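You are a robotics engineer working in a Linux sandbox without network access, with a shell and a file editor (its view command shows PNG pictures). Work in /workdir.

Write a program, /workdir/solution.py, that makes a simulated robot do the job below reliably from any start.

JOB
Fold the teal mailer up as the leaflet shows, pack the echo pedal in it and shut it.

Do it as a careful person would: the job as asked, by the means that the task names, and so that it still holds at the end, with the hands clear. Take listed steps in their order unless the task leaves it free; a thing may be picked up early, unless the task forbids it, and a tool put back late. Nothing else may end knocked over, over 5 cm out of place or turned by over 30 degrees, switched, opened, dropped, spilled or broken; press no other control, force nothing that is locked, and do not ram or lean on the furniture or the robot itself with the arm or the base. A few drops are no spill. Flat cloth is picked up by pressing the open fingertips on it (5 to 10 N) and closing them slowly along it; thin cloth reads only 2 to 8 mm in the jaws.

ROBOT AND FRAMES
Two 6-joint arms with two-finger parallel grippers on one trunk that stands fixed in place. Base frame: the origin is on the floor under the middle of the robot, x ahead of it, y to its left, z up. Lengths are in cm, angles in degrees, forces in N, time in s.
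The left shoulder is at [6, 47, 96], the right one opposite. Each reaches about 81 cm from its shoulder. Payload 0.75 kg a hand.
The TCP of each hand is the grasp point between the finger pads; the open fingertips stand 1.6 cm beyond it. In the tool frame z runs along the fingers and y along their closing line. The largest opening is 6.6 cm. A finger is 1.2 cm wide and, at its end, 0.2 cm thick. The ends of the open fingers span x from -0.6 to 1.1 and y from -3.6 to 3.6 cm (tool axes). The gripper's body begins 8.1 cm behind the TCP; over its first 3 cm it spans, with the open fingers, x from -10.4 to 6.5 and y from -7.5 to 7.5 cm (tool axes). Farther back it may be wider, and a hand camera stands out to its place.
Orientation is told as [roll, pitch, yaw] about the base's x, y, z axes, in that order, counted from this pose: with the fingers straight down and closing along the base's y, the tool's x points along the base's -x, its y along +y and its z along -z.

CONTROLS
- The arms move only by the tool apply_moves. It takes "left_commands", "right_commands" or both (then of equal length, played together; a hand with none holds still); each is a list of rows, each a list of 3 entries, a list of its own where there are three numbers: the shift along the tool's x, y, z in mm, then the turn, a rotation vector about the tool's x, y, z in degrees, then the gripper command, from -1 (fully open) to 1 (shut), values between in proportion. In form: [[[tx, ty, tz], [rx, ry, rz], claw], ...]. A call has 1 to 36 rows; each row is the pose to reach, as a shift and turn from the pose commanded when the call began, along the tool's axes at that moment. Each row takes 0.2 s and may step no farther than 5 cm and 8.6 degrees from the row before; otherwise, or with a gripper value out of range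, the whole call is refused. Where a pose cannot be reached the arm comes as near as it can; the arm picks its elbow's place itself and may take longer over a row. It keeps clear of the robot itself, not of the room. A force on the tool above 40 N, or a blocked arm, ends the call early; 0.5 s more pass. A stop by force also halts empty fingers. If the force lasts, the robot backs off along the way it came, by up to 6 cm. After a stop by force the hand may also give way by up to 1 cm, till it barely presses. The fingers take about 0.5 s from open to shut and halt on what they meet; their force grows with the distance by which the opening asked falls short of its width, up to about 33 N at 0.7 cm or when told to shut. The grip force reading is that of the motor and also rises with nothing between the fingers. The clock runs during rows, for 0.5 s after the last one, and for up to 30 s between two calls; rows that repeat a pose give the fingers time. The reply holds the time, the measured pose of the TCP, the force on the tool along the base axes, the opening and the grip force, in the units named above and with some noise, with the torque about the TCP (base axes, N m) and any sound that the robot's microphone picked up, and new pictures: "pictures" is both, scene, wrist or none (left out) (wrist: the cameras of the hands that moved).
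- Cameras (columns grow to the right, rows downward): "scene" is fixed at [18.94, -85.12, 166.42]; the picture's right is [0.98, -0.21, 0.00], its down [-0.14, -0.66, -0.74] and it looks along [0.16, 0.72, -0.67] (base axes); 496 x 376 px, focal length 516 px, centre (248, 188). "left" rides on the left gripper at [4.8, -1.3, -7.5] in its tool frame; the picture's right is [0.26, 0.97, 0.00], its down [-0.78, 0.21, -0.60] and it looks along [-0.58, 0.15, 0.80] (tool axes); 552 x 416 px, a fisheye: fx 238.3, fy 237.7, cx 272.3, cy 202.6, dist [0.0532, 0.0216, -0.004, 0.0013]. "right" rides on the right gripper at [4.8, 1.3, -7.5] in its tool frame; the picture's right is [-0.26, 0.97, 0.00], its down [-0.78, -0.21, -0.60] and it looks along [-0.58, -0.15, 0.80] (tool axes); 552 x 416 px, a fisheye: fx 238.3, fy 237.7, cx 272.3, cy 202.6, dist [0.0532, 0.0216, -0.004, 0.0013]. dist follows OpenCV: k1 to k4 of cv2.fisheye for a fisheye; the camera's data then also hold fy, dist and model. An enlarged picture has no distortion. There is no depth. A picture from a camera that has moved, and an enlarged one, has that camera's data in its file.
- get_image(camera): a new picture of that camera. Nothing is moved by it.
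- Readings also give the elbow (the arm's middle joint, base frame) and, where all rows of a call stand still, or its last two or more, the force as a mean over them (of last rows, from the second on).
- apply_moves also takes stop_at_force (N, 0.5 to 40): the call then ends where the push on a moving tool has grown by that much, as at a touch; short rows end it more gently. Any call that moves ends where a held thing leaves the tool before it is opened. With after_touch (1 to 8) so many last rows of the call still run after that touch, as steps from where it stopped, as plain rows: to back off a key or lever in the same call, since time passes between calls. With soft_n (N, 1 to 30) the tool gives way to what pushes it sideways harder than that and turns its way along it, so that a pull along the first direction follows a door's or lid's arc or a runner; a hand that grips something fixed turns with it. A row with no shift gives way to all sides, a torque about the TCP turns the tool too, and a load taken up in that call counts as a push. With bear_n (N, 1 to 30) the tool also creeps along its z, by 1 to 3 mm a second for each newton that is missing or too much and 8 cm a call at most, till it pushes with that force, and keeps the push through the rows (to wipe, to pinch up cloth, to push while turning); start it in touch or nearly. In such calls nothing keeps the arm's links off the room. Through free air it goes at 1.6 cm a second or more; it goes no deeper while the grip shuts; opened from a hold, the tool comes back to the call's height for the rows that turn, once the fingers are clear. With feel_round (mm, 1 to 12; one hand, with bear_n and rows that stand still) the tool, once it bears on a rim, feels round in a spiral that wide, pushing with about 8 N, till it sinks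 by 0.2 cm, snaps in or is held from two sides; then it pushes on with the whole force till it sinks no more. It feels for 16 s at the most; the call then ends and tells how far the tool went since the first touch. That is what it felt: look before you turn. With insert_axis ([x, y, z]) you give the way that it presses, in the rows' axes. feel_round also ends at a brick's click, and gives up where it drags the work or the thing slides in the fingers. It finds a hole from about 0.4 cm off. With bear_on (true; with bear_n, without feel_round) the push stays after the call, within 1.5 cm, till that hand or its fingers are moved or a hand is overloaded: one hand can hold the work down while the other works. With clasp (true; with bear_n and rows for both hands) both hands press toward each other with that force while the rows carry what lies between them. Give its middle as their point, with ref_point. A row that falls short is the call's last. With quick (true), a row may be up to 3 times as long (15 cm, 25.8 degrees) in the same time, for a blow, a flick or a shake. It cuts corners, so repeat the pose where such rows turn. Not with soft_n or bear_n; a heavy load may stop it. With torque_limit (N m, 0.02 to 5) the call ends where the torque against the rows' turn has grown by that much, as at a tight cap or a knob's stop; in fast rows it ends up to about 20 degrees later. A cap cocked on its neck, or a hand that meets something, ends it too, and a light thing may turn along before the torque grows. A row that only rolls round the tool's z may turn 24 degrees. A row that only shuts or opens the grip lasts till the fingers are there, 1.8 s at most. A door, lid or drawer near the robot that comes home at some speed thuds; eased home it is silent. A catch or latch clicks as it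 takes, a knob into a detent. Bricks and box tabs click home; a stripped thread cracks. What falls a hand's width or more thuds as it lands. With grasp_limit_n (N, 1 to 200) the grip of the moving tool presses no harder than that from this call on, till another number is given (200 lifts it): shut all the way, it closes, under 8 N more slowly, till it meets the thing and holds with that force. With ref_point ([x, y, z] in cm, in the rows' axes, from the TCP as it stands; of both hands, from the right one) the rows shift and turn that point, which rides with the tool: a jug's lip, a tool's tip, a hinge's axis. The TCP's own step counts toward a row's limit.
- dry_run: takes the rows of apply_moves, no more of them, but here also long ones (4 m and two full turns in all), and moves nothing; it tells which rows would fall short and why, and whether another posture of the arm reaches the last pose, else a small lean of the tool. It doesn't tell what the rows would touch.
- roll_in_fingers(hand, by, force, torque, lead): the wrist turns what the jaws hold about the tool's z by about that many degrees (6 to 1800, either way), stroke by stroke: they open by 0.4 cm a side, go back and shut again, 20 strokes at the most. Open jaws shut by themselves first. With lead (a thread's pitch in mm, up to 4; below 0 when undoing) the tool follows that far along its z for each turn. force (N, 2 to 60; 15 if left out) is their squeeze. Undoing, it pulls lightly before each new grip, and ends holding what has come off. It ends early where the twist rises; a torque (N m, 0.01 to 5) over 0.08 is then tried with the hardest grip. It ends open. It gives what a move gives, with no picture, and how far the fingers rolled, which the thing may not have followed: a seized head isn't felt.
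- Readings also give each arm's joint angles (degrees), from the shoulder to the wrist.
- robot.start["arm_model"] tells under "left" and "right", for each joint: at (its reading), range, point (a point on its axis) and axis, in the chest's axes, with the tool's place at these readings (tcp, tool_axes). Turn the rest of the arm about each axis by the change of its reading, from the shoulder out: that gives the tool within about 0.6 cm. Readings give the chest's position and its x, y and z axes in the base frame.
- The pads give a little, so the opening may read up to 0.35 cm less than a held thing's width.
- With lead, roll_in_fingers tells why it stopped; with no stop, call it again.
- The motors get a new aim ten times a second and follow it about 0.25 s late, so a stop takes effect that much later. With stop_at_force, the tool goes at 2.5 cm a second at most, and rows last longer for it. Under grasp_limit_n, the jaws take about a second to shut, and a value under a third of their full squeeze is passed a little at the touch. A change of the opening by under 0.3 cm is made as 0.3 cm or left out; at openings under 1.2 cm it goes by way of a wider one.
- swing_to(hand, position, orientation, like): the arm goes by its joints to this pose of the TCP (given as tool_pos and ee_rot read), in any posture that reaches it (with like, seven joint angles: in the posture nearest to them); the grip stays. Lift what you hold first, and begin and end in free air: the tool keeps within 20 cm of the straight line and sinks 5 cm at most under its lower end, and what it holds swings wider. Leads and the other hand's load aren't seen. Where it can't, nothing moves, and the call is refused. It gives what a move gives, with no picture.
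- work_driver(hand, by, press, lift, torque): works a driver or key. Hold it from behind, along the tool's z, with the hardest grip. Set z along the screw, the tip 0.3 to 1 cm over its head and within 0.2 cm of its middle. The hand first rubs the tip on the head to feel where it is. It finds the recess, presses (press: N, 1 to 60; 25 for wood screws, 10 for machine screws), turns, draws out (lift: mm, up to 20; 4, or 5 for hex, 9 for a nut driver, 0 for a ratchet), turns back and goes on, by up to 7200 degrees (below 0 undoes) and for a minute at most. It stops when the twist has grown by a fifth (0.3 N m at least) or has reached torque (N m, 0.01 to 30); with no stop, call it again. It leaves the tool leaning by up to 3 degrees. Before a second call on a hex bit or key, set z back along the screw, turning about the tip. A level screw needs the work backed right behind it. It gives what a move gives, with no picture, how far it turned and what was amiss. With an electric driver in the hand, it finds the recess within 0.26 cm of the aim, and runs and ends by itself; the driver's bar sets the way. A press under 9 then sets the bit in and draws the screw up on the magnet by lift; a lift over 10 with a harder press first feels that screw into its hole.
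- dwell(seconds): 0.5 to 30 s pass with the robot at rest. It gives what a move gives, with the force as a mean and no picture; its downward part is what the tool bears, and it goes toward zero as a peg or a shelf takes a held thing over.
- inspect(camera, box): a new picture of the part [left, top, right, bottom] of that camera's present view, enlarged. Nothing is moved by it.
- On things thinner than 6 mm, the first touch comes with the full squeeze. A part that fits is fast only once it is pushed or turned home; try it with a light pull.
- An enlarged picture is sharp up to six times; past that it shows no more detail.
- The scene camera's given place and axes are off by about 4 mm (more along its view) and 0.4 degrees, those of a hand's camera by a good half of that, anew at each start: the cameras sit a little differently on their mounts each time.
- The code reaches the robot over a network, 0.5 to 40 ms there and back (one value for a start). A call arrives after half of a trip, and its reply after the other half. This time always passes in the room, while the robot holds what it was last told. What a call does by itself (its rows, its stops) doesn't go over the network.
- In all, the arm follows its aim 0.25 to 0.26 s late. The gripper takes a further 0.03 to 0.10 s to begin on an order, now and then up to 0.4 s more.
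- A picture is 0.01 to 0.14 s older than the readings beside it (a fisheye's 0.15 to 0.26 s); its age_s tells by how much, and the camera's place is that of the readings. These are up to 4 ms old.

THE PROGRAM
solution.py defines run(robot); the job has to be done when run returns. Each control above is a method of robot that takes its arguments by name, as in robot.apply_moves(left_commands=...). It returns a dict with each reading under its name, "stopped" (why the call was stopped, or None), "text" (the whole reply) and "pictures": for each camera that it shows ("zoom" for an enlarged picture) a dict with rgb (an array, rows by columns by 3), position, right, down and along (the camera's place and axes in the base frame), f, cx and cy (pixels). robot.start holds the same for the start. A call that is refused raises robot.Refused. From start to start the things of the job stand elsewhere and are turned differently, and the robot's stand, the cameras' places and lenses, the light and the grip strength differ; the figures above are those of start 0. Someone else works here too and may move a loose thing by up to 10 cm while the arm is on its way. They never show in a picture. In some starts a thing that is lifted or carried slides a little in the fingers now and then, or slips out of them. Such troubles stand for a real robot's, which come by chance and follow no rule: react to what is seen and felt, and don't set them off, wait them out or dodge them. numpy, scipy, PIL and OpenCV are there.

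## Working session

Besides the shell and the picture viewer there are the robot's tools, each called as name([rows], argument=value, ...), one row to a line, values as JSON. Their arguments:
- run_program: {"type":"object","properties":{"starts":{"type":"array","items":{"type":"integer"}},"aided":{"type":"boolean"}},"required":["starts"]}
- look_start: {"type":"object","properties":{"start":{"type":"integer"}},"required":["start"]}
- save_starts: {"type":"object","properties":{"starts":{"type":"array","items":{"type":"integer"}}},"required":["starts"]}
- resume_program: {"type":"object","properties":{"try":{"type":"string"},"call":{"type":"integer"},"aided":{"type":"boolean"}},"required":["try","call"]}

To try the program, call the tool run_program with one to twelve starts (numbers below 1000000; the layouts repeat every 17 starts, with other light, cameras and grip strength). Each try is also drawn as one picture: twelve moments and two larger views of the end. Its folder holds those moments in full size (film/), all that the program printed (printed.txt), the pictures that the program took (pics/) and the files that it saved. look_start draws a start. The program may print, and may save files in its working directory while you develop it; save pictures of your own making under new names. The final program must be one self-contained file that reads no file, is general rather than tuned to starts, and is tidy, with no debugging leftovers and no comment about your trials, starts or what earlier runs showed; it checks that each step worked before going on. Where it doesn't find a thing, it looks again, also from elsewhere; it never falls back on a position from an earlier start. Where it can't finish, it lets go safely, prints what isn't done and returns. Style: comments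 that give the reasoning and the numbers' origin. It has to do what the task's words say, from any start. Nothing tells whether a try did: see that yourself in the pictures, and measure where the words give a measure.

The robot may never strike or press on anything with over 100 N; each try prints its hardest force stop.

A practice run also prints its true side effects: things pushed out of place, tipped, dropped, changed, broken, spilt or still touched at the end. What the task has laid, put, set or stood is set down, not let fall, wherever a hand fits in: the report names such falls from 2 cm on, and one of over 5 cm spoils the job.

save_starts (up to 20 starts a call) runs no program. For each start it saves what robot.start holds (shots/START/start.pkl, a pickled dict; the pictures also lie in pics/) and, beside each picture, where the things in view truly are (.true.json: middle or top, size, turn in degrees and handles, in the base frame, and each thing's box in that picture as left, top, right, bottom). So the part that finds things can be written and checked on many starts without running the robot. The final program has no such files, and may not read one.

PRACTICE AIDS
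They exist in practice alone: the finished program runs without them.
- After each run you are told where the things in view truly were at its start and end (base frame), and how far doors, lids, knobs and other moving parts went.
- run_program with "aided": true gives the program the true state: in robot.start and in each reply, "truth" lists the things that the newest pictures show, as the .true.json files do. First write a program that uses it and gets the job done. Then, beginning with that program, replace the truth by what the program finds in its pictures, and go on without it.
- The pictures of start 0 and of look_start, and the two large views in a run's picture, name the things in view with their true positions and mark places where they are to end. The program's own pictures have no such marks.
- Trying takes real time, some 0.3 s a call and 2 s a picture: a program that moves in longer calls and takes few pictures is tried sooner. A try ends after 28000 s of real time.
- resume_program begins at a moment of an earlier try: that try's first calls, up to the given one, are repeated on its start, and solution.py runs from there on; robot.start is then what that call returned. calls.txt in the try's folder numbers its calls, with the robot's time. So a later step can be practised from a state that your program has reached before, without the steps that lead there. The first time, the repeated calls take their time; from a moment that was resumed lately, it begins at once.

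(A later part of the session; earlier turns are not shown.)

```bash
cd /workdir; cat src/a_geom.py src/b_arm.py src/c_mailer.py
```

```text
import itertools
import re

import cv2
import numpy as np
from scipy.spatial.transform import Rotation

HANDS = ("left", "right")
SIDE = {"left": 1, "right": -1}
OTHER = {"left": "right", "right": "left"}
UP = np.array([0.0, 0.0, 1.0])


class GiveUp(Exception):
    """A step could not be done; the text says what is left undone."""


class Stopped(Exception):
    """The robot ended a call early."""


# ----------------------------------------------------------------------------- geometry

def rot(vector):
    """Rotation matrix of a rotation vector in degrees."""
    return cv2.Rodrigues(np.radians(np.array(vector, float)))[0]


def rotvec(matrix):
    return Rotation.from_matrix(matrix).as_rotvec(degrees=True)


def between(a, b, share):
    return a @ rot(share * rotvec(a.T @ b))


def unit(vector):
    vector = np.array(vector, float)
    return vector / (np.linalg.norm(vector, axis=-1, keepdims=True) + 1e-12)


def cos(degrees):
    return np.cos(np.radians(degrees))


def sin(degrees):
    return np.sin(np.radians(degrees))


def wrap(degrees, period=360.0):
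    return (degrees + period / 2) % period - period / 2


def inside(polygon, points):
    """Which of the 2-D points lie in the polygon (even-odd rule)."""
    a, b = polygon, np.roll(polygon, -1, 0)
    x, y = points[:, :1], points[:, 1:2]
    cut = (b[:, 0] - a[:, 0]) * (y - a[:, 1]) / (b[:, 1] - a[:, 1] + 1e-12) + a[:, 0]
    return (((a[:, 1] > y) != (b[:, 1] > y)) & (x < cut)).sum(1) % 2 == 1


# ----------------------------------------------------------------------------- arms

# Link sizes (cm) as robot.start["arm_model"] gives them: the elbow stands 30 cm up and 6 cm ahead of the shoulder.
UPPER_ARM, FOREARM, WRIST_TO_TCP = np.array([6.0, 0.0, 30.0]), 30.0, 19.96
DOWN = np.diag([-1.0, 1.0, -1.0])                       # tool axes at roll = pitch = yaw = 0
FLANGE = np.array([[0.0, 0, 1], [0, 1, 0], [-1, 0, 0]])  # tool axes in the last link's frame
TIP = np.array([0.25, 0.0, 1.6])                        # midway between the fingertips, in the tool frame
MAX_OPEN = 6.6
# A joint stops short of its command by its friction, and the shoulder also sags (degrees, command against reading).
# The shoulder's share of both grows with the weight it bears (per N m).
FRICTION, FRICTION_PER_LOAD = np.array([0.14, 0.62, 0.45, 0.25, 0.25, 0.2]), np.array([0, 0.074, 0, 0, 0, 0])
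SAG, SAG_PER_LOAD = np.array([0.0, 0.33, 0.18, 0.0, 0.1, 0.0]), np.array([0, 0.14, 0, 0, 0, 0])
STIFFNESS = np.array([2.5, 4.0, 6.5, 1.25, 2.3, 0.3])    # N m per degree


class Arm:
    """One arm's kinematics. Poses are true ones (fingertip place, tool axes): the joints' offsets are added in."""

    def __init__(self, hand, reply):
        self.hand, self.side = hand, SIDE[hand]
        self.shoulder = np.round(np.array(reply["chest position"]) + reply["arm_model"][hand]["point"][1], 1)
        self.offset = np.zeros(6)   # true joint angle minus its reading
        self.mount = np.zeros(6)    # the camera's shift and turn on its mount, in tool axes
        self.read(reply)
        self.command = self.tcp, self.axes, MAX_OPEN   # the TCP pose and opening that the robot was last told
        self.goal = self.pose() + (self.width,)
        self.push, self.sure = np.zeros(3), False

    def read(self, reply):
        self.tcp = np.array(reply[self.hand + "_tool_pos"], float)
        self.axes = Rotation.from_euler("xyz", reply[self.hand + "_ee_rot"], degrees=True).as_matrix() @ DOWN
        self.joints = np.delete(np.array(reply[self.hand + "_joint angles"], float), 2)
        self.width = reply[self.hand + "_gripper_width"]
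        self.force = np.array(reply[self.hand + "_wrist_force"], float)

    def chain(self, q):
        """TCP, tool axes, and each joint's point and axis at the joint angles q."""
        s = self.side
        turns = [(0, 0, -s * q[0]), (0, q[1], 0), (0, q[2] - 90, 0), (-s * q[3], 0, 0), (0, q[4], 0), (-s * q[5], 0, 0)]
        local = [(0, 0, -s), (0, 1, 0), (0, 1, 0), (-s, 0, 0), (0, 1, 0), (-s, 0, 0)]
        links = {1: UPPER_ARM, 3: (FOREARM, 0, 0), 5: (WRIST_TO_TCP, 0, 0)}
        p, frame, points, axes = self.shoulder, np.eye(3), [], []
        for j in range(6):
            points.append(p)
            axes.append(frame @ local[j])
            frame = frame @ rot(turns[j])
            p = p + frame @ links.get(j, (0, 0, 0))
        return p, frame @ FLANGE, np.array(points), np.array(axes)

    def jacobian(self, q, point):
        """Shift (cm) of a point that rides with the tool, and the tool's turn, per degree of each joint."""
        _, _, points, axes = self.chain(q)
        return np.vstack([np.radians(np.cross(axes, point - points)).T, axes.T])

    def load(self, q):
        """The arm's weight about the shoulder (N m), from 0.8 kg at the elbow, 0.7 at the wrist and 0.6 in the hand."""
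        p, axes, points, joint_axes = self.chain(q)
        moment = np.array([0.8, 0.7, 0.6]) @ (np.array([points[2], points[4], p - 11 * axes[:, 2]]) - self.shoulder)
        return -0.0981 * np.cross(joint_axes[1], moment)[2]

    def solve(self, tip, axes):
        """Joint angles (elbow up) that put the fingertips there, and how far the wrist is short of full stretch."""
        wrist = tip - axes @ TIP - WRIST_TO_TCP * axes[:, 2] - self.shoulder
        upper, crank = np.linalg.norm(UPPER_ARM), np.degrees(np.arctan2(UPPER_ARM[0], UPPER_ARM[2]))
        slack = upper + FOREARM - np.linalg.norm(wrist)
        d = upper + FOREARM - max(slack, 0.2)
        heading = np.degrees(np.arctan2(wrist[1], wrist[0]))
        rise = np.degrees(np.arctan2(wrist[2], np.hypot(wrist[0], wrist[1])))
        lift = 90 - crank - rise - np.degrees(np.arccos((upper ** 2 + d ** 2 - FOREARM ** 2) / (2 * upper * d)))
        elbow = 180 + crank - np.degrees(np.arccos((upper ** 2 + FOREARM ** 2 - d ** 2) / (2 * upper * FOREARM)))
        forearm = rot((0, 0, heading)) @ rot((0, lift + elbow - 90, 0))
        a, b, c = Rotation.from_matrix(forearm.T @ axes @ FLANGE.T).as_euler("XYX", degrees=True)
        return np.array([-self.side * heading, lift, elbow, -self.side * a, b, -self.side * c]), slack

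    def spare(self, tip, axes):
        """How far a pose is from the arm's limits and from a straight wrist; from 1 on it is comfortable."""
        q, slack = self.solve(tip, axes)
        return min(slack / 2.5, (175 - abs(q[3])) / 30, (175 - abs(q[5])) / 20, (q[4] - 10) / 15, (126 - q[4]) / 10)

    def correction(self, joints):
        """The rigid motion (turn, shift) that takes the tool as read to the tool as it truly is."""
        p, axes = self.chain(joints)[:2]
        true_p, true_axes = self.chain(joints + self.offset)[:2]
        turn = true_axes @ axes.T
        return turn, true_p - turn @ p

    def pose(self):
        turn, shift = self.correction(self.joints)
        return turn @ (self.tcp + self.axes @ TIP) + shift, turn @ self.axes

    def stopped(self, opening):
        """After a stop the command is known only to within the joints' friction, till the next swing."""
        q = self.solve(self.tcp + self.axes @ TIP, self.axes)[0]
        self.command = self.chain(q - 0.8 * (SAG + SAG_PER_LOAD * self.load(q)))[:2] + (opening,)
        self.goal, self.push, self.sure = self.pose() + (opening,), np.zeros(3), False


class Hands:
    """Plays paths of true fingertip poses on one or both arms."""

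    def __init__(self, robot):
        self.robot = robot
        self.arms = {hand: Arm(hand, robot.start) for hand in HANDS}
        self.reply = robot.start

    def __getitem__(self, hand):
        return self.arms[hand]

    def take(self, reply):
        self.reply = reply
        for arm in self.arms.values():
            arm.read(reply)

    def swing(self, hand, tip, axes):
        """Go by swing_to, which also tells exactly what pose is commanded."""
        arm = self[hand]
        q = arm.solve(tip, axes)[0]
        q = q - arm.offset - SAG - SAG_PER_LOAD * arm.load(q)
        p, told = arm.chain(q)[:2]
        angles = Rotation.from_matrix(told @ DOWN).as_euler("xyz", degrees=True)
        self.take(self.robot.swing_to(hand=hand, position=p.tolist(), orientation=angles.tolist(),
                                      like=np.insert(q, 2, 0).tolist()))
        arm.command, arm.goal, arm.push = (p, told, arm.command[2]), (tip, axes, arm.goal[2]), np.zeros(3)
        arm.sure = True

    def play(self, paths, speed=12.0, turn_speed=35.0, rest=1, pictures=None, carrying=False, **options):
        """paths: hand -> list of (tip, axes, opening, push in N), played together."""
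        rows = self.spread(paths, 0.2 * speed, 0.2 * turn_speed)
        queue = {hand: self.commands(self[hand], rows[hand], rest) for hand in paths}
        goals = {hand: rows[hand][-1] if hand in paths else arm.goal + (arm.push,) for hand, arm in self.arms.items()}
        while any(queue.values()):
            told = {hand: arm.command for hand, arm in self.arms.items()}
            queue = within_limits(told, queue)
            count = len(next(iter(queue.values())))
            done, arguments = min(count, 36), dict(options)
            for hand, commands in queue.items():
                p0, axes0, _ = told[hand]
                arguments[hand + "_commands"] = [
                    [(10 * axes0.T @ (p - p0)).tolist(), rotvec(axes0.T @ axes).tolist(),
                     float(np.clip(1 - 2 * opening / MAX_OPEN, -1, 1))] for p, axes, opening in commands[:done]]
            if pictures and count <= 36:
                arguments["pictures"] = pictures
            self.take(self.robot.apply_moves(**arguments))
            why = self.reply["stopped"]
            if why:
                number = re.search(r"row (\d+)", why)
                done = int(number[1]) if number else done
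                queue = {hand: queue.get(hand, [told[hand]] * count) for hand in HANDS}
                for hand, arm in self.arms.items():
                    arm.stopped(queue[hand][done - 1][2])
                # Card that slides out from between loose fingers also ends a call; that is no reason to break off.
                if carrying or "left the tool" not in why:
                    raise Stopped(why)
                done = max(min(done, count - 1), 1)
            else:
                for hand, commands in queue.items():
                    self[hand].command = commands[done - 1]
            queue = {hand: commands[done:] for hand, commands in queue.items()}
        for hand, goal in goals.items():
            self[hand].goal, self[hand].push = goal[:3], goal[3]

    def spread(self, paths, step, turn_step):
        """Fill the paths in with rows no farther apart than step (cm) and turn_step (degrees)."""
        rows = {hand: [self[hand].goal + (self[hand].push,)] for hand in paths}
        for points in zip(*paths.values()):
            legs = {hand: (rows[hand][-1], point) for hand, point in zip(paths, points)}
            count = max(max(np.linalg.norm(b[0] - a[0]) / step, np.linalg.norm(rotvec(a[1].T @ b[1])) / turn_step,
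                            abs(b[2] - a[2]) / 2.5, np.linalg.norm(b[3] - a[3]) / 6, 1) for a, b in legs.values())
            count = int(np.ceil(count - 1e-6))
            for hand, (a, b) in legs.items():
                turn = rotvec(a[1].T @ b[1])
                for f in np.arange(1, count + 1) / count:
                    rows[hand].append((a[0] + f * (b[0] - a[0]), a[1] @ rot(f * turn), a[2] + f * (b[2] - a[2]),
                                       a[3] + f * (b[3] - a[3])))
        return rows

    @staticmethod
    def commands(arm, rows, rest):
        """TCP commands for the rows: each joint is led by its friction while it moves, and by the push asked for."""
        q = np.array([arm.solve(tip, axes)[0] for tip, axes, _, _ in rows])
        give = np.array([0.573 * arm.jacobian(a, row[0])[:3].T @ row[3] / STIFFNESS for a, row in zip(q, rows)])
        load = np.array([[arm.load(a)] for a in q[1:]])
        lead = np.tanh(np.diff(q + 0.15 * give, axis=0) / 0.05) * (FRICTION + FRICTION_PER_LOAD * load)
        aims = q[1:] + give[1:] - arm.offset - SAG - SAG_PER_LOAD * load
        # The last lead is kept till the joints have arrived and then dropped, or they would creep on past the goal.
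        aims = np.vstack([aims + lead] + [aims[-1] + lead[-1]] * rest + [aims[-1]])
        widths = [row[2] for row in rows[1:]] + [rows[-1][2]] * (rest + 1)
        return [arm.chain(aim)[:2] + (width,) for aim, width in zip(aims, widths)]


def within_limits(told, queue):
    """Split any row that would step farther than a row may (5 cm, 8.6 degrees)."""
    result, last = {hand: [] for hand in queue}, [told[hand] for hand in queue]
    for row in zip(*queue.values()):
        count = int(np.ceil(max(max(np.linalg.norm(b[0] - a[0]) / 4.9, np.linalg.norm(rotvec(a[1].T @ b[1])) / 8.5, 1)
                                for a, b in zip(last, row))))
        for hand, a, b in zip(queue, last, row):
            result[hand] += [(a[0] + f * (b[0] - a[0]), between(a[1], b[1], f), b[2]) for f in np.arange(1, count + 1) / count]
        last = row
    return result

# ----------------------------------------------------------------------------- the mailer

CARD = 0.3   # thickness (cm)


class Panel:
    """A stiff piece of the blank: its outline when flat, and the crease by which it hangs on its parent."""

    def __init__(self, parent, outline, pivot, axis):
        self.parent, self.outline = parent, np.array(outline, float)
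        self.pivot, self.axis = np.array([*pivot, CARD / 2]), np.array([*axis, 0.0])


def cutting_pattern():
    """The blank as measured on rectified pictures, in cm: u from the base's middle toward the lid, v to the left."""
    def mirrored(half, axis):
        other = np.array(half, float)[::-1]
        other[:, axis] *= -1
        return np.vstack([half, other])

    panels = {
        "base": Panel(None, mirrored([(-5.9, 9.83), (5.9, 9.83)], 1), (0, 0), (1, 0)),
        "front": Panel("base", mirrored([(-5.9, 9.55), (-11.38, 9.55), (-11.38, 1.0), (-10.7, 0.7), (-10.4, 0.1)], 1),
                       (-5.9, 0), (0, 1)),
        "back": Panel("base", mirrored([(5.9, 9.55), (11.39, 9.55)], 1), (5.9, 0), (0, -1)),
        "lid": Panel("back", mirrored([(11.39, 8.75), (22.9, 8.75)], 1), (11.39, 0), (0, -1)),
        "flap": Panel("lid", mirrored([(22.88, 8.27), (25.6, 8.27), (26.44, 8.1), (27.15, 7.62), (27.63, 6.9),
                                       (27.8, 6.07)], 1), (22.88, 0), (0, -1))}
    ear = np.array([(6.2, 9.49), (6.2, 14.6), (6.6, 15.0), (9.6, 15.0), (10.98, 12.5), (11.2, 9.49)])
    wing = [(11.7, 8.7), (11.8, 9.45), (12.25, 10.25), (12.95, 11.0), (13.8, 11.66), (15.05, 12.52), (16.45, 13.33),
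            (20.6, 13.33), (22.2, 8.7)]
    inner = mirrored([(5.62, 16.02), (5.35, 21.33), (4.2, 21.33), (4.05, 21.6), (2.15, 21.6), (2.0, 21.33)], 0)
    for hand, s in SIDE.items():
        for name, parent, outline, crease in (
                ("outer", "base", mirrored([(6.05, 9.83), (6.05, 15.34)], 0), 9.83),
                ("top", hand + " outer", mirrored([(5.65, 15.34), (5.62, 16.02)], 0), 15.34),
                ("inner", hand + " top", inner, 16.02),
                ("front ear", "front", ear * (-1, 1), 9.49),
                ("back ear", "back", ear, 9.49),
                ("wing", "lid", wing, 8.7)):
            panels[f"{hand} {name}"] = Panel(parent, np.array(outline) * (1, s), (0, s * crease), (s, 0))
    return panels


PANELS = cutting_pattern()
NAMES = list(PANELS)
CREASES = NAMES[1:]


def ancestors(name):
    return [] if name == "base" else [name] + ancestors(PANELS[name].parent)


def cut_edges(step=0.4):
    """Points along the cut edges of the flat blank: panel number, place, direction along and direction outward."""
    number, place, along, outward = [], [], [], []
    for k, panel in enumerate(PANELS.values()):
        for a, b in zip(panel.outline, np.roll(panel.outline, -1, 0)):
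            t, count = unit(b - a), max(1, round(np.linalg.norm(b - a) / step))
            n = np.array([t[1], -t[0]])
            n = -n if inside(panel.outline, ((a + b) / 2 + 0.02 * n)[None])[0] else n
            points = a + (np.arange(count)[:, None] + 0.5) / count * (b - a)
            creased = np.any([inside(other.outline, points + 0.08 * n) for other in PANELS.values()], 0)
            for point in points[~creased]:
                number.append(k)
                place.append([*point, CARD / 2])
                along.append([*t, 0])
                outward.append([*n, 0])
    return np.array(number), np.array(place), np.array(along), np.array(outward)


EDGE_PANEL, EDGE_PLACE, EDGE_ALONG, EDGE_OUT = cut_edges()
# MOVED_BY[panel, crease]: whether folding that crease moves that panel.
MOVED_BY = np.array([[crease in ancestors(name) for crease in CREASES] for name in NAMES])


class Mailer:
    """Where the mailer lies and how far each crease is folded (degrees, 0 flat, 90 as in the finished box)."""

    def __init__(self, place, heading, angles=None):
        self.place, self.heading = np.array(place, float), float(heading)
        self.angles = dict(angles or dict.fromkeys(CREASES, 0.0))

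    def folded(self, angles):
        return Mailer(self.place, self.heading, {**self.angles, **angles})

    @property
    def axes(self):
        return rot((0, 0, self.heading))

    def world(self, point):
        return self.place + np.asarray(point, float) @ self.axes.T

    def local(self, point):
        return (np.asarray(point, float) - self.place) @ self.axes

    def frames(self):
        """For each panel, the turn and shift that take it from the flat pattern to the base frame."""
        frames = {"base": (self.axes, self.place)}
        for name in CREASES:
            panel = PANELS[name]
            turn, shift = frames[panel.parent]
            fold = rot(panel.axis * self.angles[name])
            frames[name] = turn @ fold, shift + turn @ (panel.pivot - fold @ panel.pivot)
        return frames

    def point(self, name, flat):
        """Where a point (u, v, height over the table) of the flat panel now is."""
        turn, shift = self.frames()[name]
        return shift + turn @ np.array(flat, float)
```

```bash
cd /workdir; cat src/e_job.py
```

```text
# ----------------------------------------------------------------------------- the job

NO_PUSH = np.zeros(3)
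TOWARD_LID = {"back": 1, "front": -1}


def lean(hand, out=0.0, back=0.0, roll=0.0):
    """Tool axes in the mailer's frame: rolled about the fingers, then leaned outward and toward the lid."""
    s = SIDE[hand]
    direction = np.array([np.tan(np.radians(back)), s * np.tan(np.radians(out)), 1.0])
    axis = np.cross(UP, direction)
    return rot(unit(axis) * np.degrees(np.arctan(np.linalg.norm(axis)))) @ rot((0, 0, s * roll)) @ DOWN


class Job:
    def __init__(self, robot):
        self.robot, self.hands = robot, Hands(robot)
        self.mailer = None

    def pose(self, hand, point, axes, opening=0.0, finger=0, push=NO_PUSH):
        """A path's entry, from the mailer's frame. finger: the outer (1) or inner (-1) fingertip goes to the point."""
        axes = self.mailer.axes @ axes
        tip = self.mailer.world(point) - finger * SIDE[hand] * opening / 2 * axes[:, 1]
        return tip, axes, opening, self.mailer.axes @ push

    def go(self, hand, path, **options):
        return self.hands.play({hand: path}, **options)

    def travel(self, goals, **options):
        """Through free air: the fingertips go straight, and the wrist turns as its joints would, within their ranges."""
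        paths = {}
        for hand, (tip, axes, opening, _) in goals.items():
            arm = self.hands[hand]
            if not arm.sure:
                self.hands.swing(hand, *arm.goal[:2])
            a, b = arm.solve(*arm.goal[:2])[0], arm.solve(tip, axes)[0]
            paths[hand] = [(arm.goal[0] + f * (tip - arm.goal[0]), arm.chain(a + f * (b - a))[1],
                            arm.goal[2] + f * (opening - arm.goal[2]), NO_PUSH) for f in np.linspace(0, 1, 5)[1:]]
        return self.hands.play(paths, speed=20, turn_speed=40, **options)

    def park(self, *hands):
        self.travel({hand: self.pose(hand, (0, SIDE[hand] * 24, 16), lean(hand, 35, 0, -20), MAX_OPEN) for hand in hands})

    def look(self):
        self.travel({hand: self.pose(hand, (-5, SIDE[hand] * 13, 19), lean(hand, 33, -3, -10), MAX_OPEN) for hand in HANDS})
        self.sync()

    def hold(self, hand, point, axes, height=5.0, force=14.0):
        """Pin the card to the table with the shut fingertips."""
        u, v = point
        at = lambda p, push=NO_PUSH: self.pose(hand, p, axes, 1.2, -np.sign(round(axes[2, 1], 1)) * SIDE[hand], push)
        self.travel({hand: at((u, v, 1.3) - height * axes[:, 2])})
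        self.go(hand, [at((u, v, 1.3))])
        self.go(hand, [at((u, v, CARD)), at((u, v, CARD), -force * UP)], speed=4, rest=0)

    def back_off(self, hand, distance=5.0):
        tip, axes, opening = self.hands[hand].goal
        return tip - distance * axes[:, 2], axes, opening, NO_PUSH

    def release(self, hand, distance=5.0):
        """Straight up first: a fingertip that leaves sideways takes the card along."""
        tip, axes, opening = self.hands[hand].goal
        return [(tip, axes, opening, NO_PUSH), (tip + UP, axes, opening, NO_PUSH), (tip + UP - distance * axes[:, 2], axes, opening, NO_PUSH)]

    def drag(self, place, heading, point, out, back):
        """Slide the mailer over the table under the fingertips of both hands."""
        def both(height, push=NO_PUSH):
            return {hand: [(self.mailer.world((point[0], SIDE[hand] * point[1], height)), lean(hand, out, back), 0.0, push)]
                    for hand in HANDS}
        start = self.mailer
        self.hands.play(both(9.0))
        self.hands.play(both(1.5))
        self.hands.play(both(CARD, -4 * UP), speed=4, rest=0)
        paths = {hand: [] for hand in HANDS}
        shift, turn = np.array([*place, start.place[2]]) - start.place, heading - start.heading
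        last = both(CARD)
        for f in np.linspace(0, 1, 7)[1:]:
            self.mailer = Mailer(start.place + f * shift, start.heading + f * turn, start.angles)
            now = both(CARD)
            for hand in HANDS:
                paths[hand].append(now[hand][0][:3] + (4 * unit(now[hand][0][0] - last[hand][0][0]) - 4 * UP,))
            last = now
        self.hands.play(paths, speed=5)
        self.hands.play({hand: self.release(hand, 6) for hand in HANDS})

    def on(self, name, angle, flat):
        """Where a point of the flat panel is, in the mailer's frame, once its crease is at that angle."""
        return self.mailer.local(self.mailer.folded({name: angle}).point(name, flat))

    def prise(self, hand, name, edge, axes, bite=1.1, to=50.0):
        """Lift a flat panel by its cut edge: a fingertip pushes on the edge and friction takes it up the arc."""
        edge, inward = np.array([*edge, 0.0]), np.cross(PANELS[name].axis, UP)
        finger = -np.sign(axes[2, 1]) * SIDE[hand]
        at = lambda point: self.pose(hand, point, axes, MAX_OPEN, finger)
        self.travel({hand: at(edge - 1.2 * inward + 5 * UP)})
        self.go(hand, [at(edge - 1.2 * inward + 1.2 * UP)])
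        self.go(hand, [at(edge - 1.2 * inward - 0.5 * UP)], speed=3)
        self.feel("table", hand, finger)
        low = (self.fingertip(hand, finger)[2] - 0.2) * UP
        self.go(hand, [at(edge - 1.0 * inward + low), at(edge + 0.8 * inward + low)], speed=3)
        self.feel("edge", hand, finger)
        self.go(hand, [at(self.on(name, a, edge + bite * inward) + low) for a in np.linspace(0, to, 7)[1:]], speed=4)
        self.note("up", (hand,))
        self.go(hand, [at(self.on(name, to, edge - 1.5 * inward)), at(edge - 2.0 * inward + 3 * UP)], speed=8)

    def fingertip(self, hand, finger=0):
        tip, axes = self.hands[hand].pose()
        return self.mailer.local(tip + finger * SIDE[hand] * self.hands[hand].width / 2 * axes[:, 1])

    def wait(self, seconds):
        self.hands.take(self.robot.dwell(seconds=seconds))

    def on_ear(self, hand, wall, angles, opening=0.0, out=0.0, slant=37.0):
        """The hand's pose as it holds an ear by its faces, with the wall and the ear at these angles."""
        name, s, t = f"{hand} {wall} ear", SIDE[hand], TOWARD_LID[wall]
        turn, shift = self.mailer.folded({wall: angles[0], name: angles[1]}).frames()[name]
        z, x = np.array([-t * sin(slant), -s * cos(slant), 0]), np.array([t * cos(slant), -s * sin(slant), 0])
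        axes = turn @ np.column_stack([x, np.cross(z, x), z])
        return shift + turn @ (t * 9.0, s * 12.4, CARD / 2) - out * axes[:, 2], axes, opening, NO_PUSH

    def raise_wall(self, hand, wall, to=150.0):
        other, s, t = OTHER[hand], SIDE[hand], TOWARD_LID[wall]
        ear = f"{hand} {wall} ear"
        self.hold(other, (t * 8.3, -s * 4.5), lean(other, 20, 8), 6)
        for k in range(3):
            self.prise(hand, ear, (t * 8.3, s * 15.0), lean(hand, 28))
            self.sync((hand,))
            if self.mailer.angles[ear] > 9:
                break
        else:
            raise GiveUp(wall)
        axes = self.on_ear(hand, wall, (0, 45))[1]
        up = axes[:, 1] * np.sign(axes[2, 1])
        low = lambda v, z, w=MAX_OPEN: (self.mailer.world((t * (9.0 + 0.3 * (v - 12)), s * v, z)) + w / 2 * up, axes, w, NO_PUSH)
        self.go(hand, [self.back_off(hand, 4)])
        self.travel({hand: low(16.5, 5)})
        self.go(hand, [low(16, 0.7)], speed=8)
        self.go(hand, [low(14, 0.7), low(12.2, 1.2), low(11.6, 2.1, 4.0)] + [self.on_ear(hand, wall, (0, 45), w) for w in (1, 0, 0)], speed=5)
        self.note("clamped", (hand,))
        self.go(other, self.release(other, 8))
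        self.park(other)
        at = lambda a: self.on_ear(hand, wall, (a, np.interp(a, (0, 30, 90, 150), (45, 32, 0, -24))))
        self.go(hand, [at(a) for a in np.linspace(10, to, 11)], speed=6)
        self.wait(6)
        self.note("flat", (hand,))
        self.go(hand, [at(a) for a in (135, 120, 105, 90)], speed=6)
        self.go(hand, [self.on_ear(hand, wall, (90, 0), 3.0), self.on_ear(hand, wall, (90, 0), 3.0, out=8)])

    def fold_ear(self, hand, wall, to=154.0):
        name, s, toward = f"{hand} {wall} ear", SIDE[hand], 1 if wall == "back" else -1

        def at(a):
            if wall == "back":
                axes, point = lean(hand, 56, -np.interp(a, (60, 150), (0, 28))), (8.4, s * 13.6, -0.5)
            else:
                axes, point = lean(hand, 15, -10, 90), (-8.6, s * 13.5, -1.1)
            return self.pose(hand, self.on(name, a, point), axes)
        if self.mailer.angles[wall] < 65:
            raise GiveUp(wall)
        first = at(-15)
        self.travel({hand: (first[0] - 7 * first[1][:, 2], *first[1:])})
        self.go(hand, [first], speed=8)
        self.go(hand, [at(a) for a in np.linspace(0, to, 12)], speed=5)
        self.wait(4)
        self.note(name, (hand,))
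        self.go(hand, [at(a) for a in np.linspace(to, 70, 6)[1:]], speed=6)
        self.go(hand, [self.back_off(hand, 9)])

    def fold_ears(self, hand):
        other = OTHER[hand]
        self.hold(other, (0.0, SIDE[other] * 13.5), lean(other, 30), 6)
        for wall in ("back", "front"):
            self.fold_ear(hand, wall)
            self.park(hand)
        self.go(other, self.release(other, 8))

    def on_front(self, hand, opening=0.0, out=0.0, lift=0.0, press=0.0):
        """The hand's pose as it holds the front wall by its faces."""
        axes = lean(hand, 25, 0, -90)
        return self.pose(hand, np.array([-5.9 + 0.1 * lift, SIDE[hand] * 4.5, 2.4 + lift]) - out * axes[:, 2], axes, opening, push=-press * UP)

    def hold_front(self, hand):
        self.travel({hand: self.on_front(hand, 4.0, 7.0)})
        self.go(hand, [self.on_front(hand, 4.0), self.on_front(hand), self.on_front(hand)], speed=8)

    def let_front_go(self, hand):
        self.go(hand, [self.on_front(hand, 3.0), self.on_front(hand, 3.0, 8.0)])

    def raise_side(self, hand):
        other, s, u = OTHER[hand], SIDE[hand], -3.0
        up, down = self.on_front(other, lift=3.0), self.on_front(other)
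        low = lambda v, z: self.pose(hand, (u, s * v, z), lean(hand, 45), MAX_OPEN, 1)
        behind = lambda a: self.pose(hand, self.on(hand + " outer", a, (u, s * 19.0, -0.1)), lean(hand, np.interp(a, (20, 75), (45, 30))), MAX_OPEN, 1)
        self.travel({hand: low(24.5, 8)})
        self.hands.play({hand: [low(23.5, 0.8), low(20.0, 0.8)], other: [up, up]}, speed=8)
        self.note("under", (hand,))
        self.hands.play({hand: [behind(12), behind(20)], other: [down, self.on_front(other, press=10)]}, speed=4)
        self.go(hand, [behind(a) for a in np.linspace(30, 84, 6)], speed=6)
        self.wait(2)
        self.note("raised", (hand,))
        self.go(hand, [behind(60), behind(40), low(22, 9)], speed=8)
        self.note("rest", (hand,))

    def straighten(self, hand):
        s = SIDE[hand]
        at = lambda u, v: self.pose(hand, (u, s * v, 12.5), lean(hand, 60))
        self.travel({hand: at(3, 21)})
        self.go(hand, [at(15, 19), at(15, 10)], speed=12)
        self.go(hand, [at(5, 10)], speed=6)
        self.note("back", (hand,))
        self.go(hand, [at(9, 10), at(9, 19)], speed=8)
        self.note('left', (hand,))

    def roll_side(self, hand):
        s, u = SIDE[hand], -2.2
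        at = lambda v, z, out, opening: self.pose(hand, (u, s * v, z), lean(hand, out, np.interp(out, (8, 30), (-13, 0))), opening, 1)
        astride = lambda z, opening, out=0.0, press=0.0: self.pose(hand, (u, s * 9.5, z), lean(hand, out, -13), opening, push=-press * UP)
        self.travel({hand: at(23, 10, 45, 2)})
        self.go(hand, [at(22, 2, 55, 2)], speed=12)
        # (outer fingertip's v and height, lean, opening)
        steps = [(17, 1.7, 55, 2), (14.0, 2.0, 55, 3.2), (12.3, 3.4, 55, 4.5), (10.5, 4.2, 55, 5.3), (10.2, 4.3, 45, 5.3), (10.1, 4.3, 30, 5.0),
                 (10.1, 4.3, 15, 4.7), (10.1, 4.2, 3, 4.5)]
        self.go(hand, [at(*step) for step in steps], speed=5)
        self.note("over", (hand,))
        self.go(hand, [at(10.1, 3.0, 2, 3.9), at(10.1, 2.3, 1, 3.4), at(10.1, 0.8, 0, 3.2)], speed=4)
        self.go(hand, [at(10.1, 0.8, -3, 2.4), astride(1.2, 1.6, -4), astride(1.8, 0.7, -4), astride(2.0, 0.7, -4)], speed=3)
        self.note("shut", (hand,))
        self.go(hand, [astride(1.6, 0.7), astride(1.2, 0.7, 0, 14)], speed=1.5, rest=3)
        self.note("slid", (hand,))
        self.go(hand, [astride(1.0, 1.3, 0, 3), astride(1.0, 2.5), astride(7.5, 2.5)])

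    def seat_side(self, hand):
        top = lambda z, press=0.0: self.pose(hand, (-1.5, SIDE[hand] * 9.25, z), lean(hand, 0, -15), push=-press * UP)
        self.travel({hand: top(8)})
        self.go(hand, [top(6.3), top(5.8, 12)], speed=4, rest=3)
        self.note("pressed", (hand,))
        self.go(hand, [top(6.0), top(10)])

    def grasp_pedal(self, hand):
        """The tool's axes in the pedal's frame, and that frame, for which the arm has most to spare."""
        place, heading = self.pedal
        best = None
        for turn, roll, tilt in itertools.product((0, 180), (-90, 90), (0, -5, -10, -15, 5, 10, 15)):
            frame = rot((0, 0, heading + turn))
            for out in (15, 22, 30):
                axes = lean(hand, out, tilt, roll)
                spare = min(self.hands[hand].spare(place + 1.3 * UP, frame @ axes), self.hands[hand].spare(place + 7 * UP, frame @ axes),
                            self.hands[hand].spare(self.mailer.world((-1, 0, 2)), self.mailer.axes @ lean(hand, out, -4, roll)))
                score = min(spare, 1.0) - 0.02 * abs(tilt) - 0.002 * out
                if best is None or score > best[0]:
                    best = score, frame, out, tilt, roll
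        print("grasp", best[0], best[2:])
        return best[1:]

    def pack(self, hand):
        frame, out, tilt, roll = self.grasp_pedal(hand)
        place, axes = self.pedal[0], frame @ lean(hand, out, tilt, roll)
        at = lambda z, opening, back=0.0: (place + z * UP - back * axes[:, 2], axes, opening, NO_PUSH)
        self.travel({hand: at(1.2, MAX_OPEN, 8)})
        self.go(hand, [at(1.2, MAX_OPEN)], speed=8)
        self.go(hand, [at(1.2, 0)] * 2)
        print("width", self.hands[hand].width)
        inside = lambda u, v, z, opening=0.0, press=0.0: self.pose(hand, (u, SIDE[hand] * v, z), lean(hand, out, -4, roll), opening, push=-press * UP)
        self.go(hand, [at(3.5, 0)], speed=6, carrying=True)
        self.travel({hand: inside(-2.5, 22, 3.5)}, carrying=True)
        self.go(hand, [inside(-2.5, 17, 9), inside(-2.5, 2, 9), inside(-0.6, 0, 7.5)], carrying=True)
        self.go(hand, [inside(-0.6, 0, 2.5)], speed=8, carrying=True)
        self.go(hand, [inside(-0.6, 0, 1.5, 0, 4)], speed=3)
        self.note("down", (hand,))
        self.go(hand, [inside(-0.6, 0, 1.5, 5.0), inside(-0.6, 0, 1.5, 5.0), inside(-0.6, 1.5, 7.5, 5.0), inside(-4, 5, 12, 5.0)], speed=8)

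    def on_flap(self, hand, angle, opening=0.0, out=0.0, slant=35.0):
        """The hand's pose as it holds the tuck flap by its faces, with the flap at that angle."""
        s = SIDE[hand]
        turn, shift = self.mailer.folded({"flap": angle}).frames()["flap"]
        z, x = np.array([-cos(slant), -s * sin(slant), 0]), np.array([-sin(slant), s * cos(slant), 0])
        axes = turn @ np.column_stack([x, np.cross(z, x), z])
        return shift + turn @ (25.8, s * 3.5, CARD / 2) - out * axes[:, 2], axes, opening, NO_PUSH

    def hold_flap(self, hand):
        angle = self.mailer.angles["flap"]
        self.travel({hand: self.on_flap(hand, angle, 5.0, 6.0)})
        self.go(hand, [self.on_flap(hand, angle, 5.0), self.on_flap(hand, angle), self.on_flap(hand, angle)], speed=8)

    def let_flap_go(self, hand, angle):
        self.go(hand, [self.on_flap(hand, angle), self.on_flap(hand, angle, 3.0), self.on_flap(hand, angle, 3.0, 6.0)], speed=8)

    def fold_wing(self, hand, to=160.0):
        name, s = hand + " wing", SIDE[hand]
        at = lambda a: self.pose(hand, self.on(name, a, (18.0, s * 12.4, -0.4)), lean(hand, 56, -np.interp(a, (60, 150), (0, 35))))
        first = at(-15)
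        self.travel({hand: (first[0] - 7 * first[1][:, 2], *first[1:])})
        self.go(hand, [first], speed=8)
        self.go(hand, [at(a) for a in np.linspace(0, to, 12)], speed=5)
        self.wait(4)
        self.note(name, (hand,))
        self.go(hand, [at(a) for a in np.linspace(to, 75, 6)[1:]], speed=6)
        self.go(hand, [self.back_off(hand, 7)])

    def fold_flap(self, hand, to=112.0):
        self.go(hand, [self.on_flap(hand, a) for a in np.linspace(self.mailer.angles["flap"], to, 9)], speed=6)
        self.wait(3)
        self.note("flap", (hand,))
        self.go(hand, [self.on_flap(hand, a) for a in (100, 85)], speed=6)
        self.let_flap_go(hand, 68)

    def shut(self, hand):
        """hand brings the lid down; the other one tucks the flap in."""
        other, s = OTHER[hand], SIDE[hand]
        box = self.mailer.folded({"back": 88})

        def on_lid(a, off=0.0, press=0.0):
            point = box.local(box.folded({"lid": a}).point("lid", (19.0, s * 3.5, -0.3 - off)))
            return self.pose(hand, point, lean(hand, 50, np.interp(a, (0, 50), (20, 0))), push=-press * UP)

        def on_tuck(a, flap, off=0.0):
            point = box.local(box.folded({"lid": a, "flap": flap}).point("flap", (25.5, -s * 2.5, -0.3 - off)))
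            return self.pose(other, point, lean(other, 52, -30))
        first = on_lid(self.mailer.angles["lid"], 2.5)
        self.travel({hand: (first[0] - 9 * first[1][:, 2], *first[1:])})
        self.go(hand, [first], speed=10)
        self.go(hand, [on_lid(a) for a in np.linspace(self.mailer.angles["lid"], 55, 7)], speed=4)
        self.note("lid", (hand,))
        self.travel({other: on_tuck(55, 55, 5)})
        self.go(other, [on_tuck(55, a) for a in np.linspace(55, 116, 6)], speed=4)
        self.note("tuck", (other,))
        self.hands.play({hand: [on_lid(a) for a in (62, 68, 74)], other: [on_tuck(a, 116) for a in (62, 68, 74)]}, speed=2)
        self.note("in", (other,))
        self.go(other, [on_tuck(72, 100, 1.0), self.back_off(other, 7)], speed=6)
        self.go(hand, [on_lid(82), on_lid(92), on_lid(92, 0, 6)], speed=2)
        self.wait(5)
        self.note("shut", (hand,))
        self.go(hand, self.release(hand, 7), speed=6)
```

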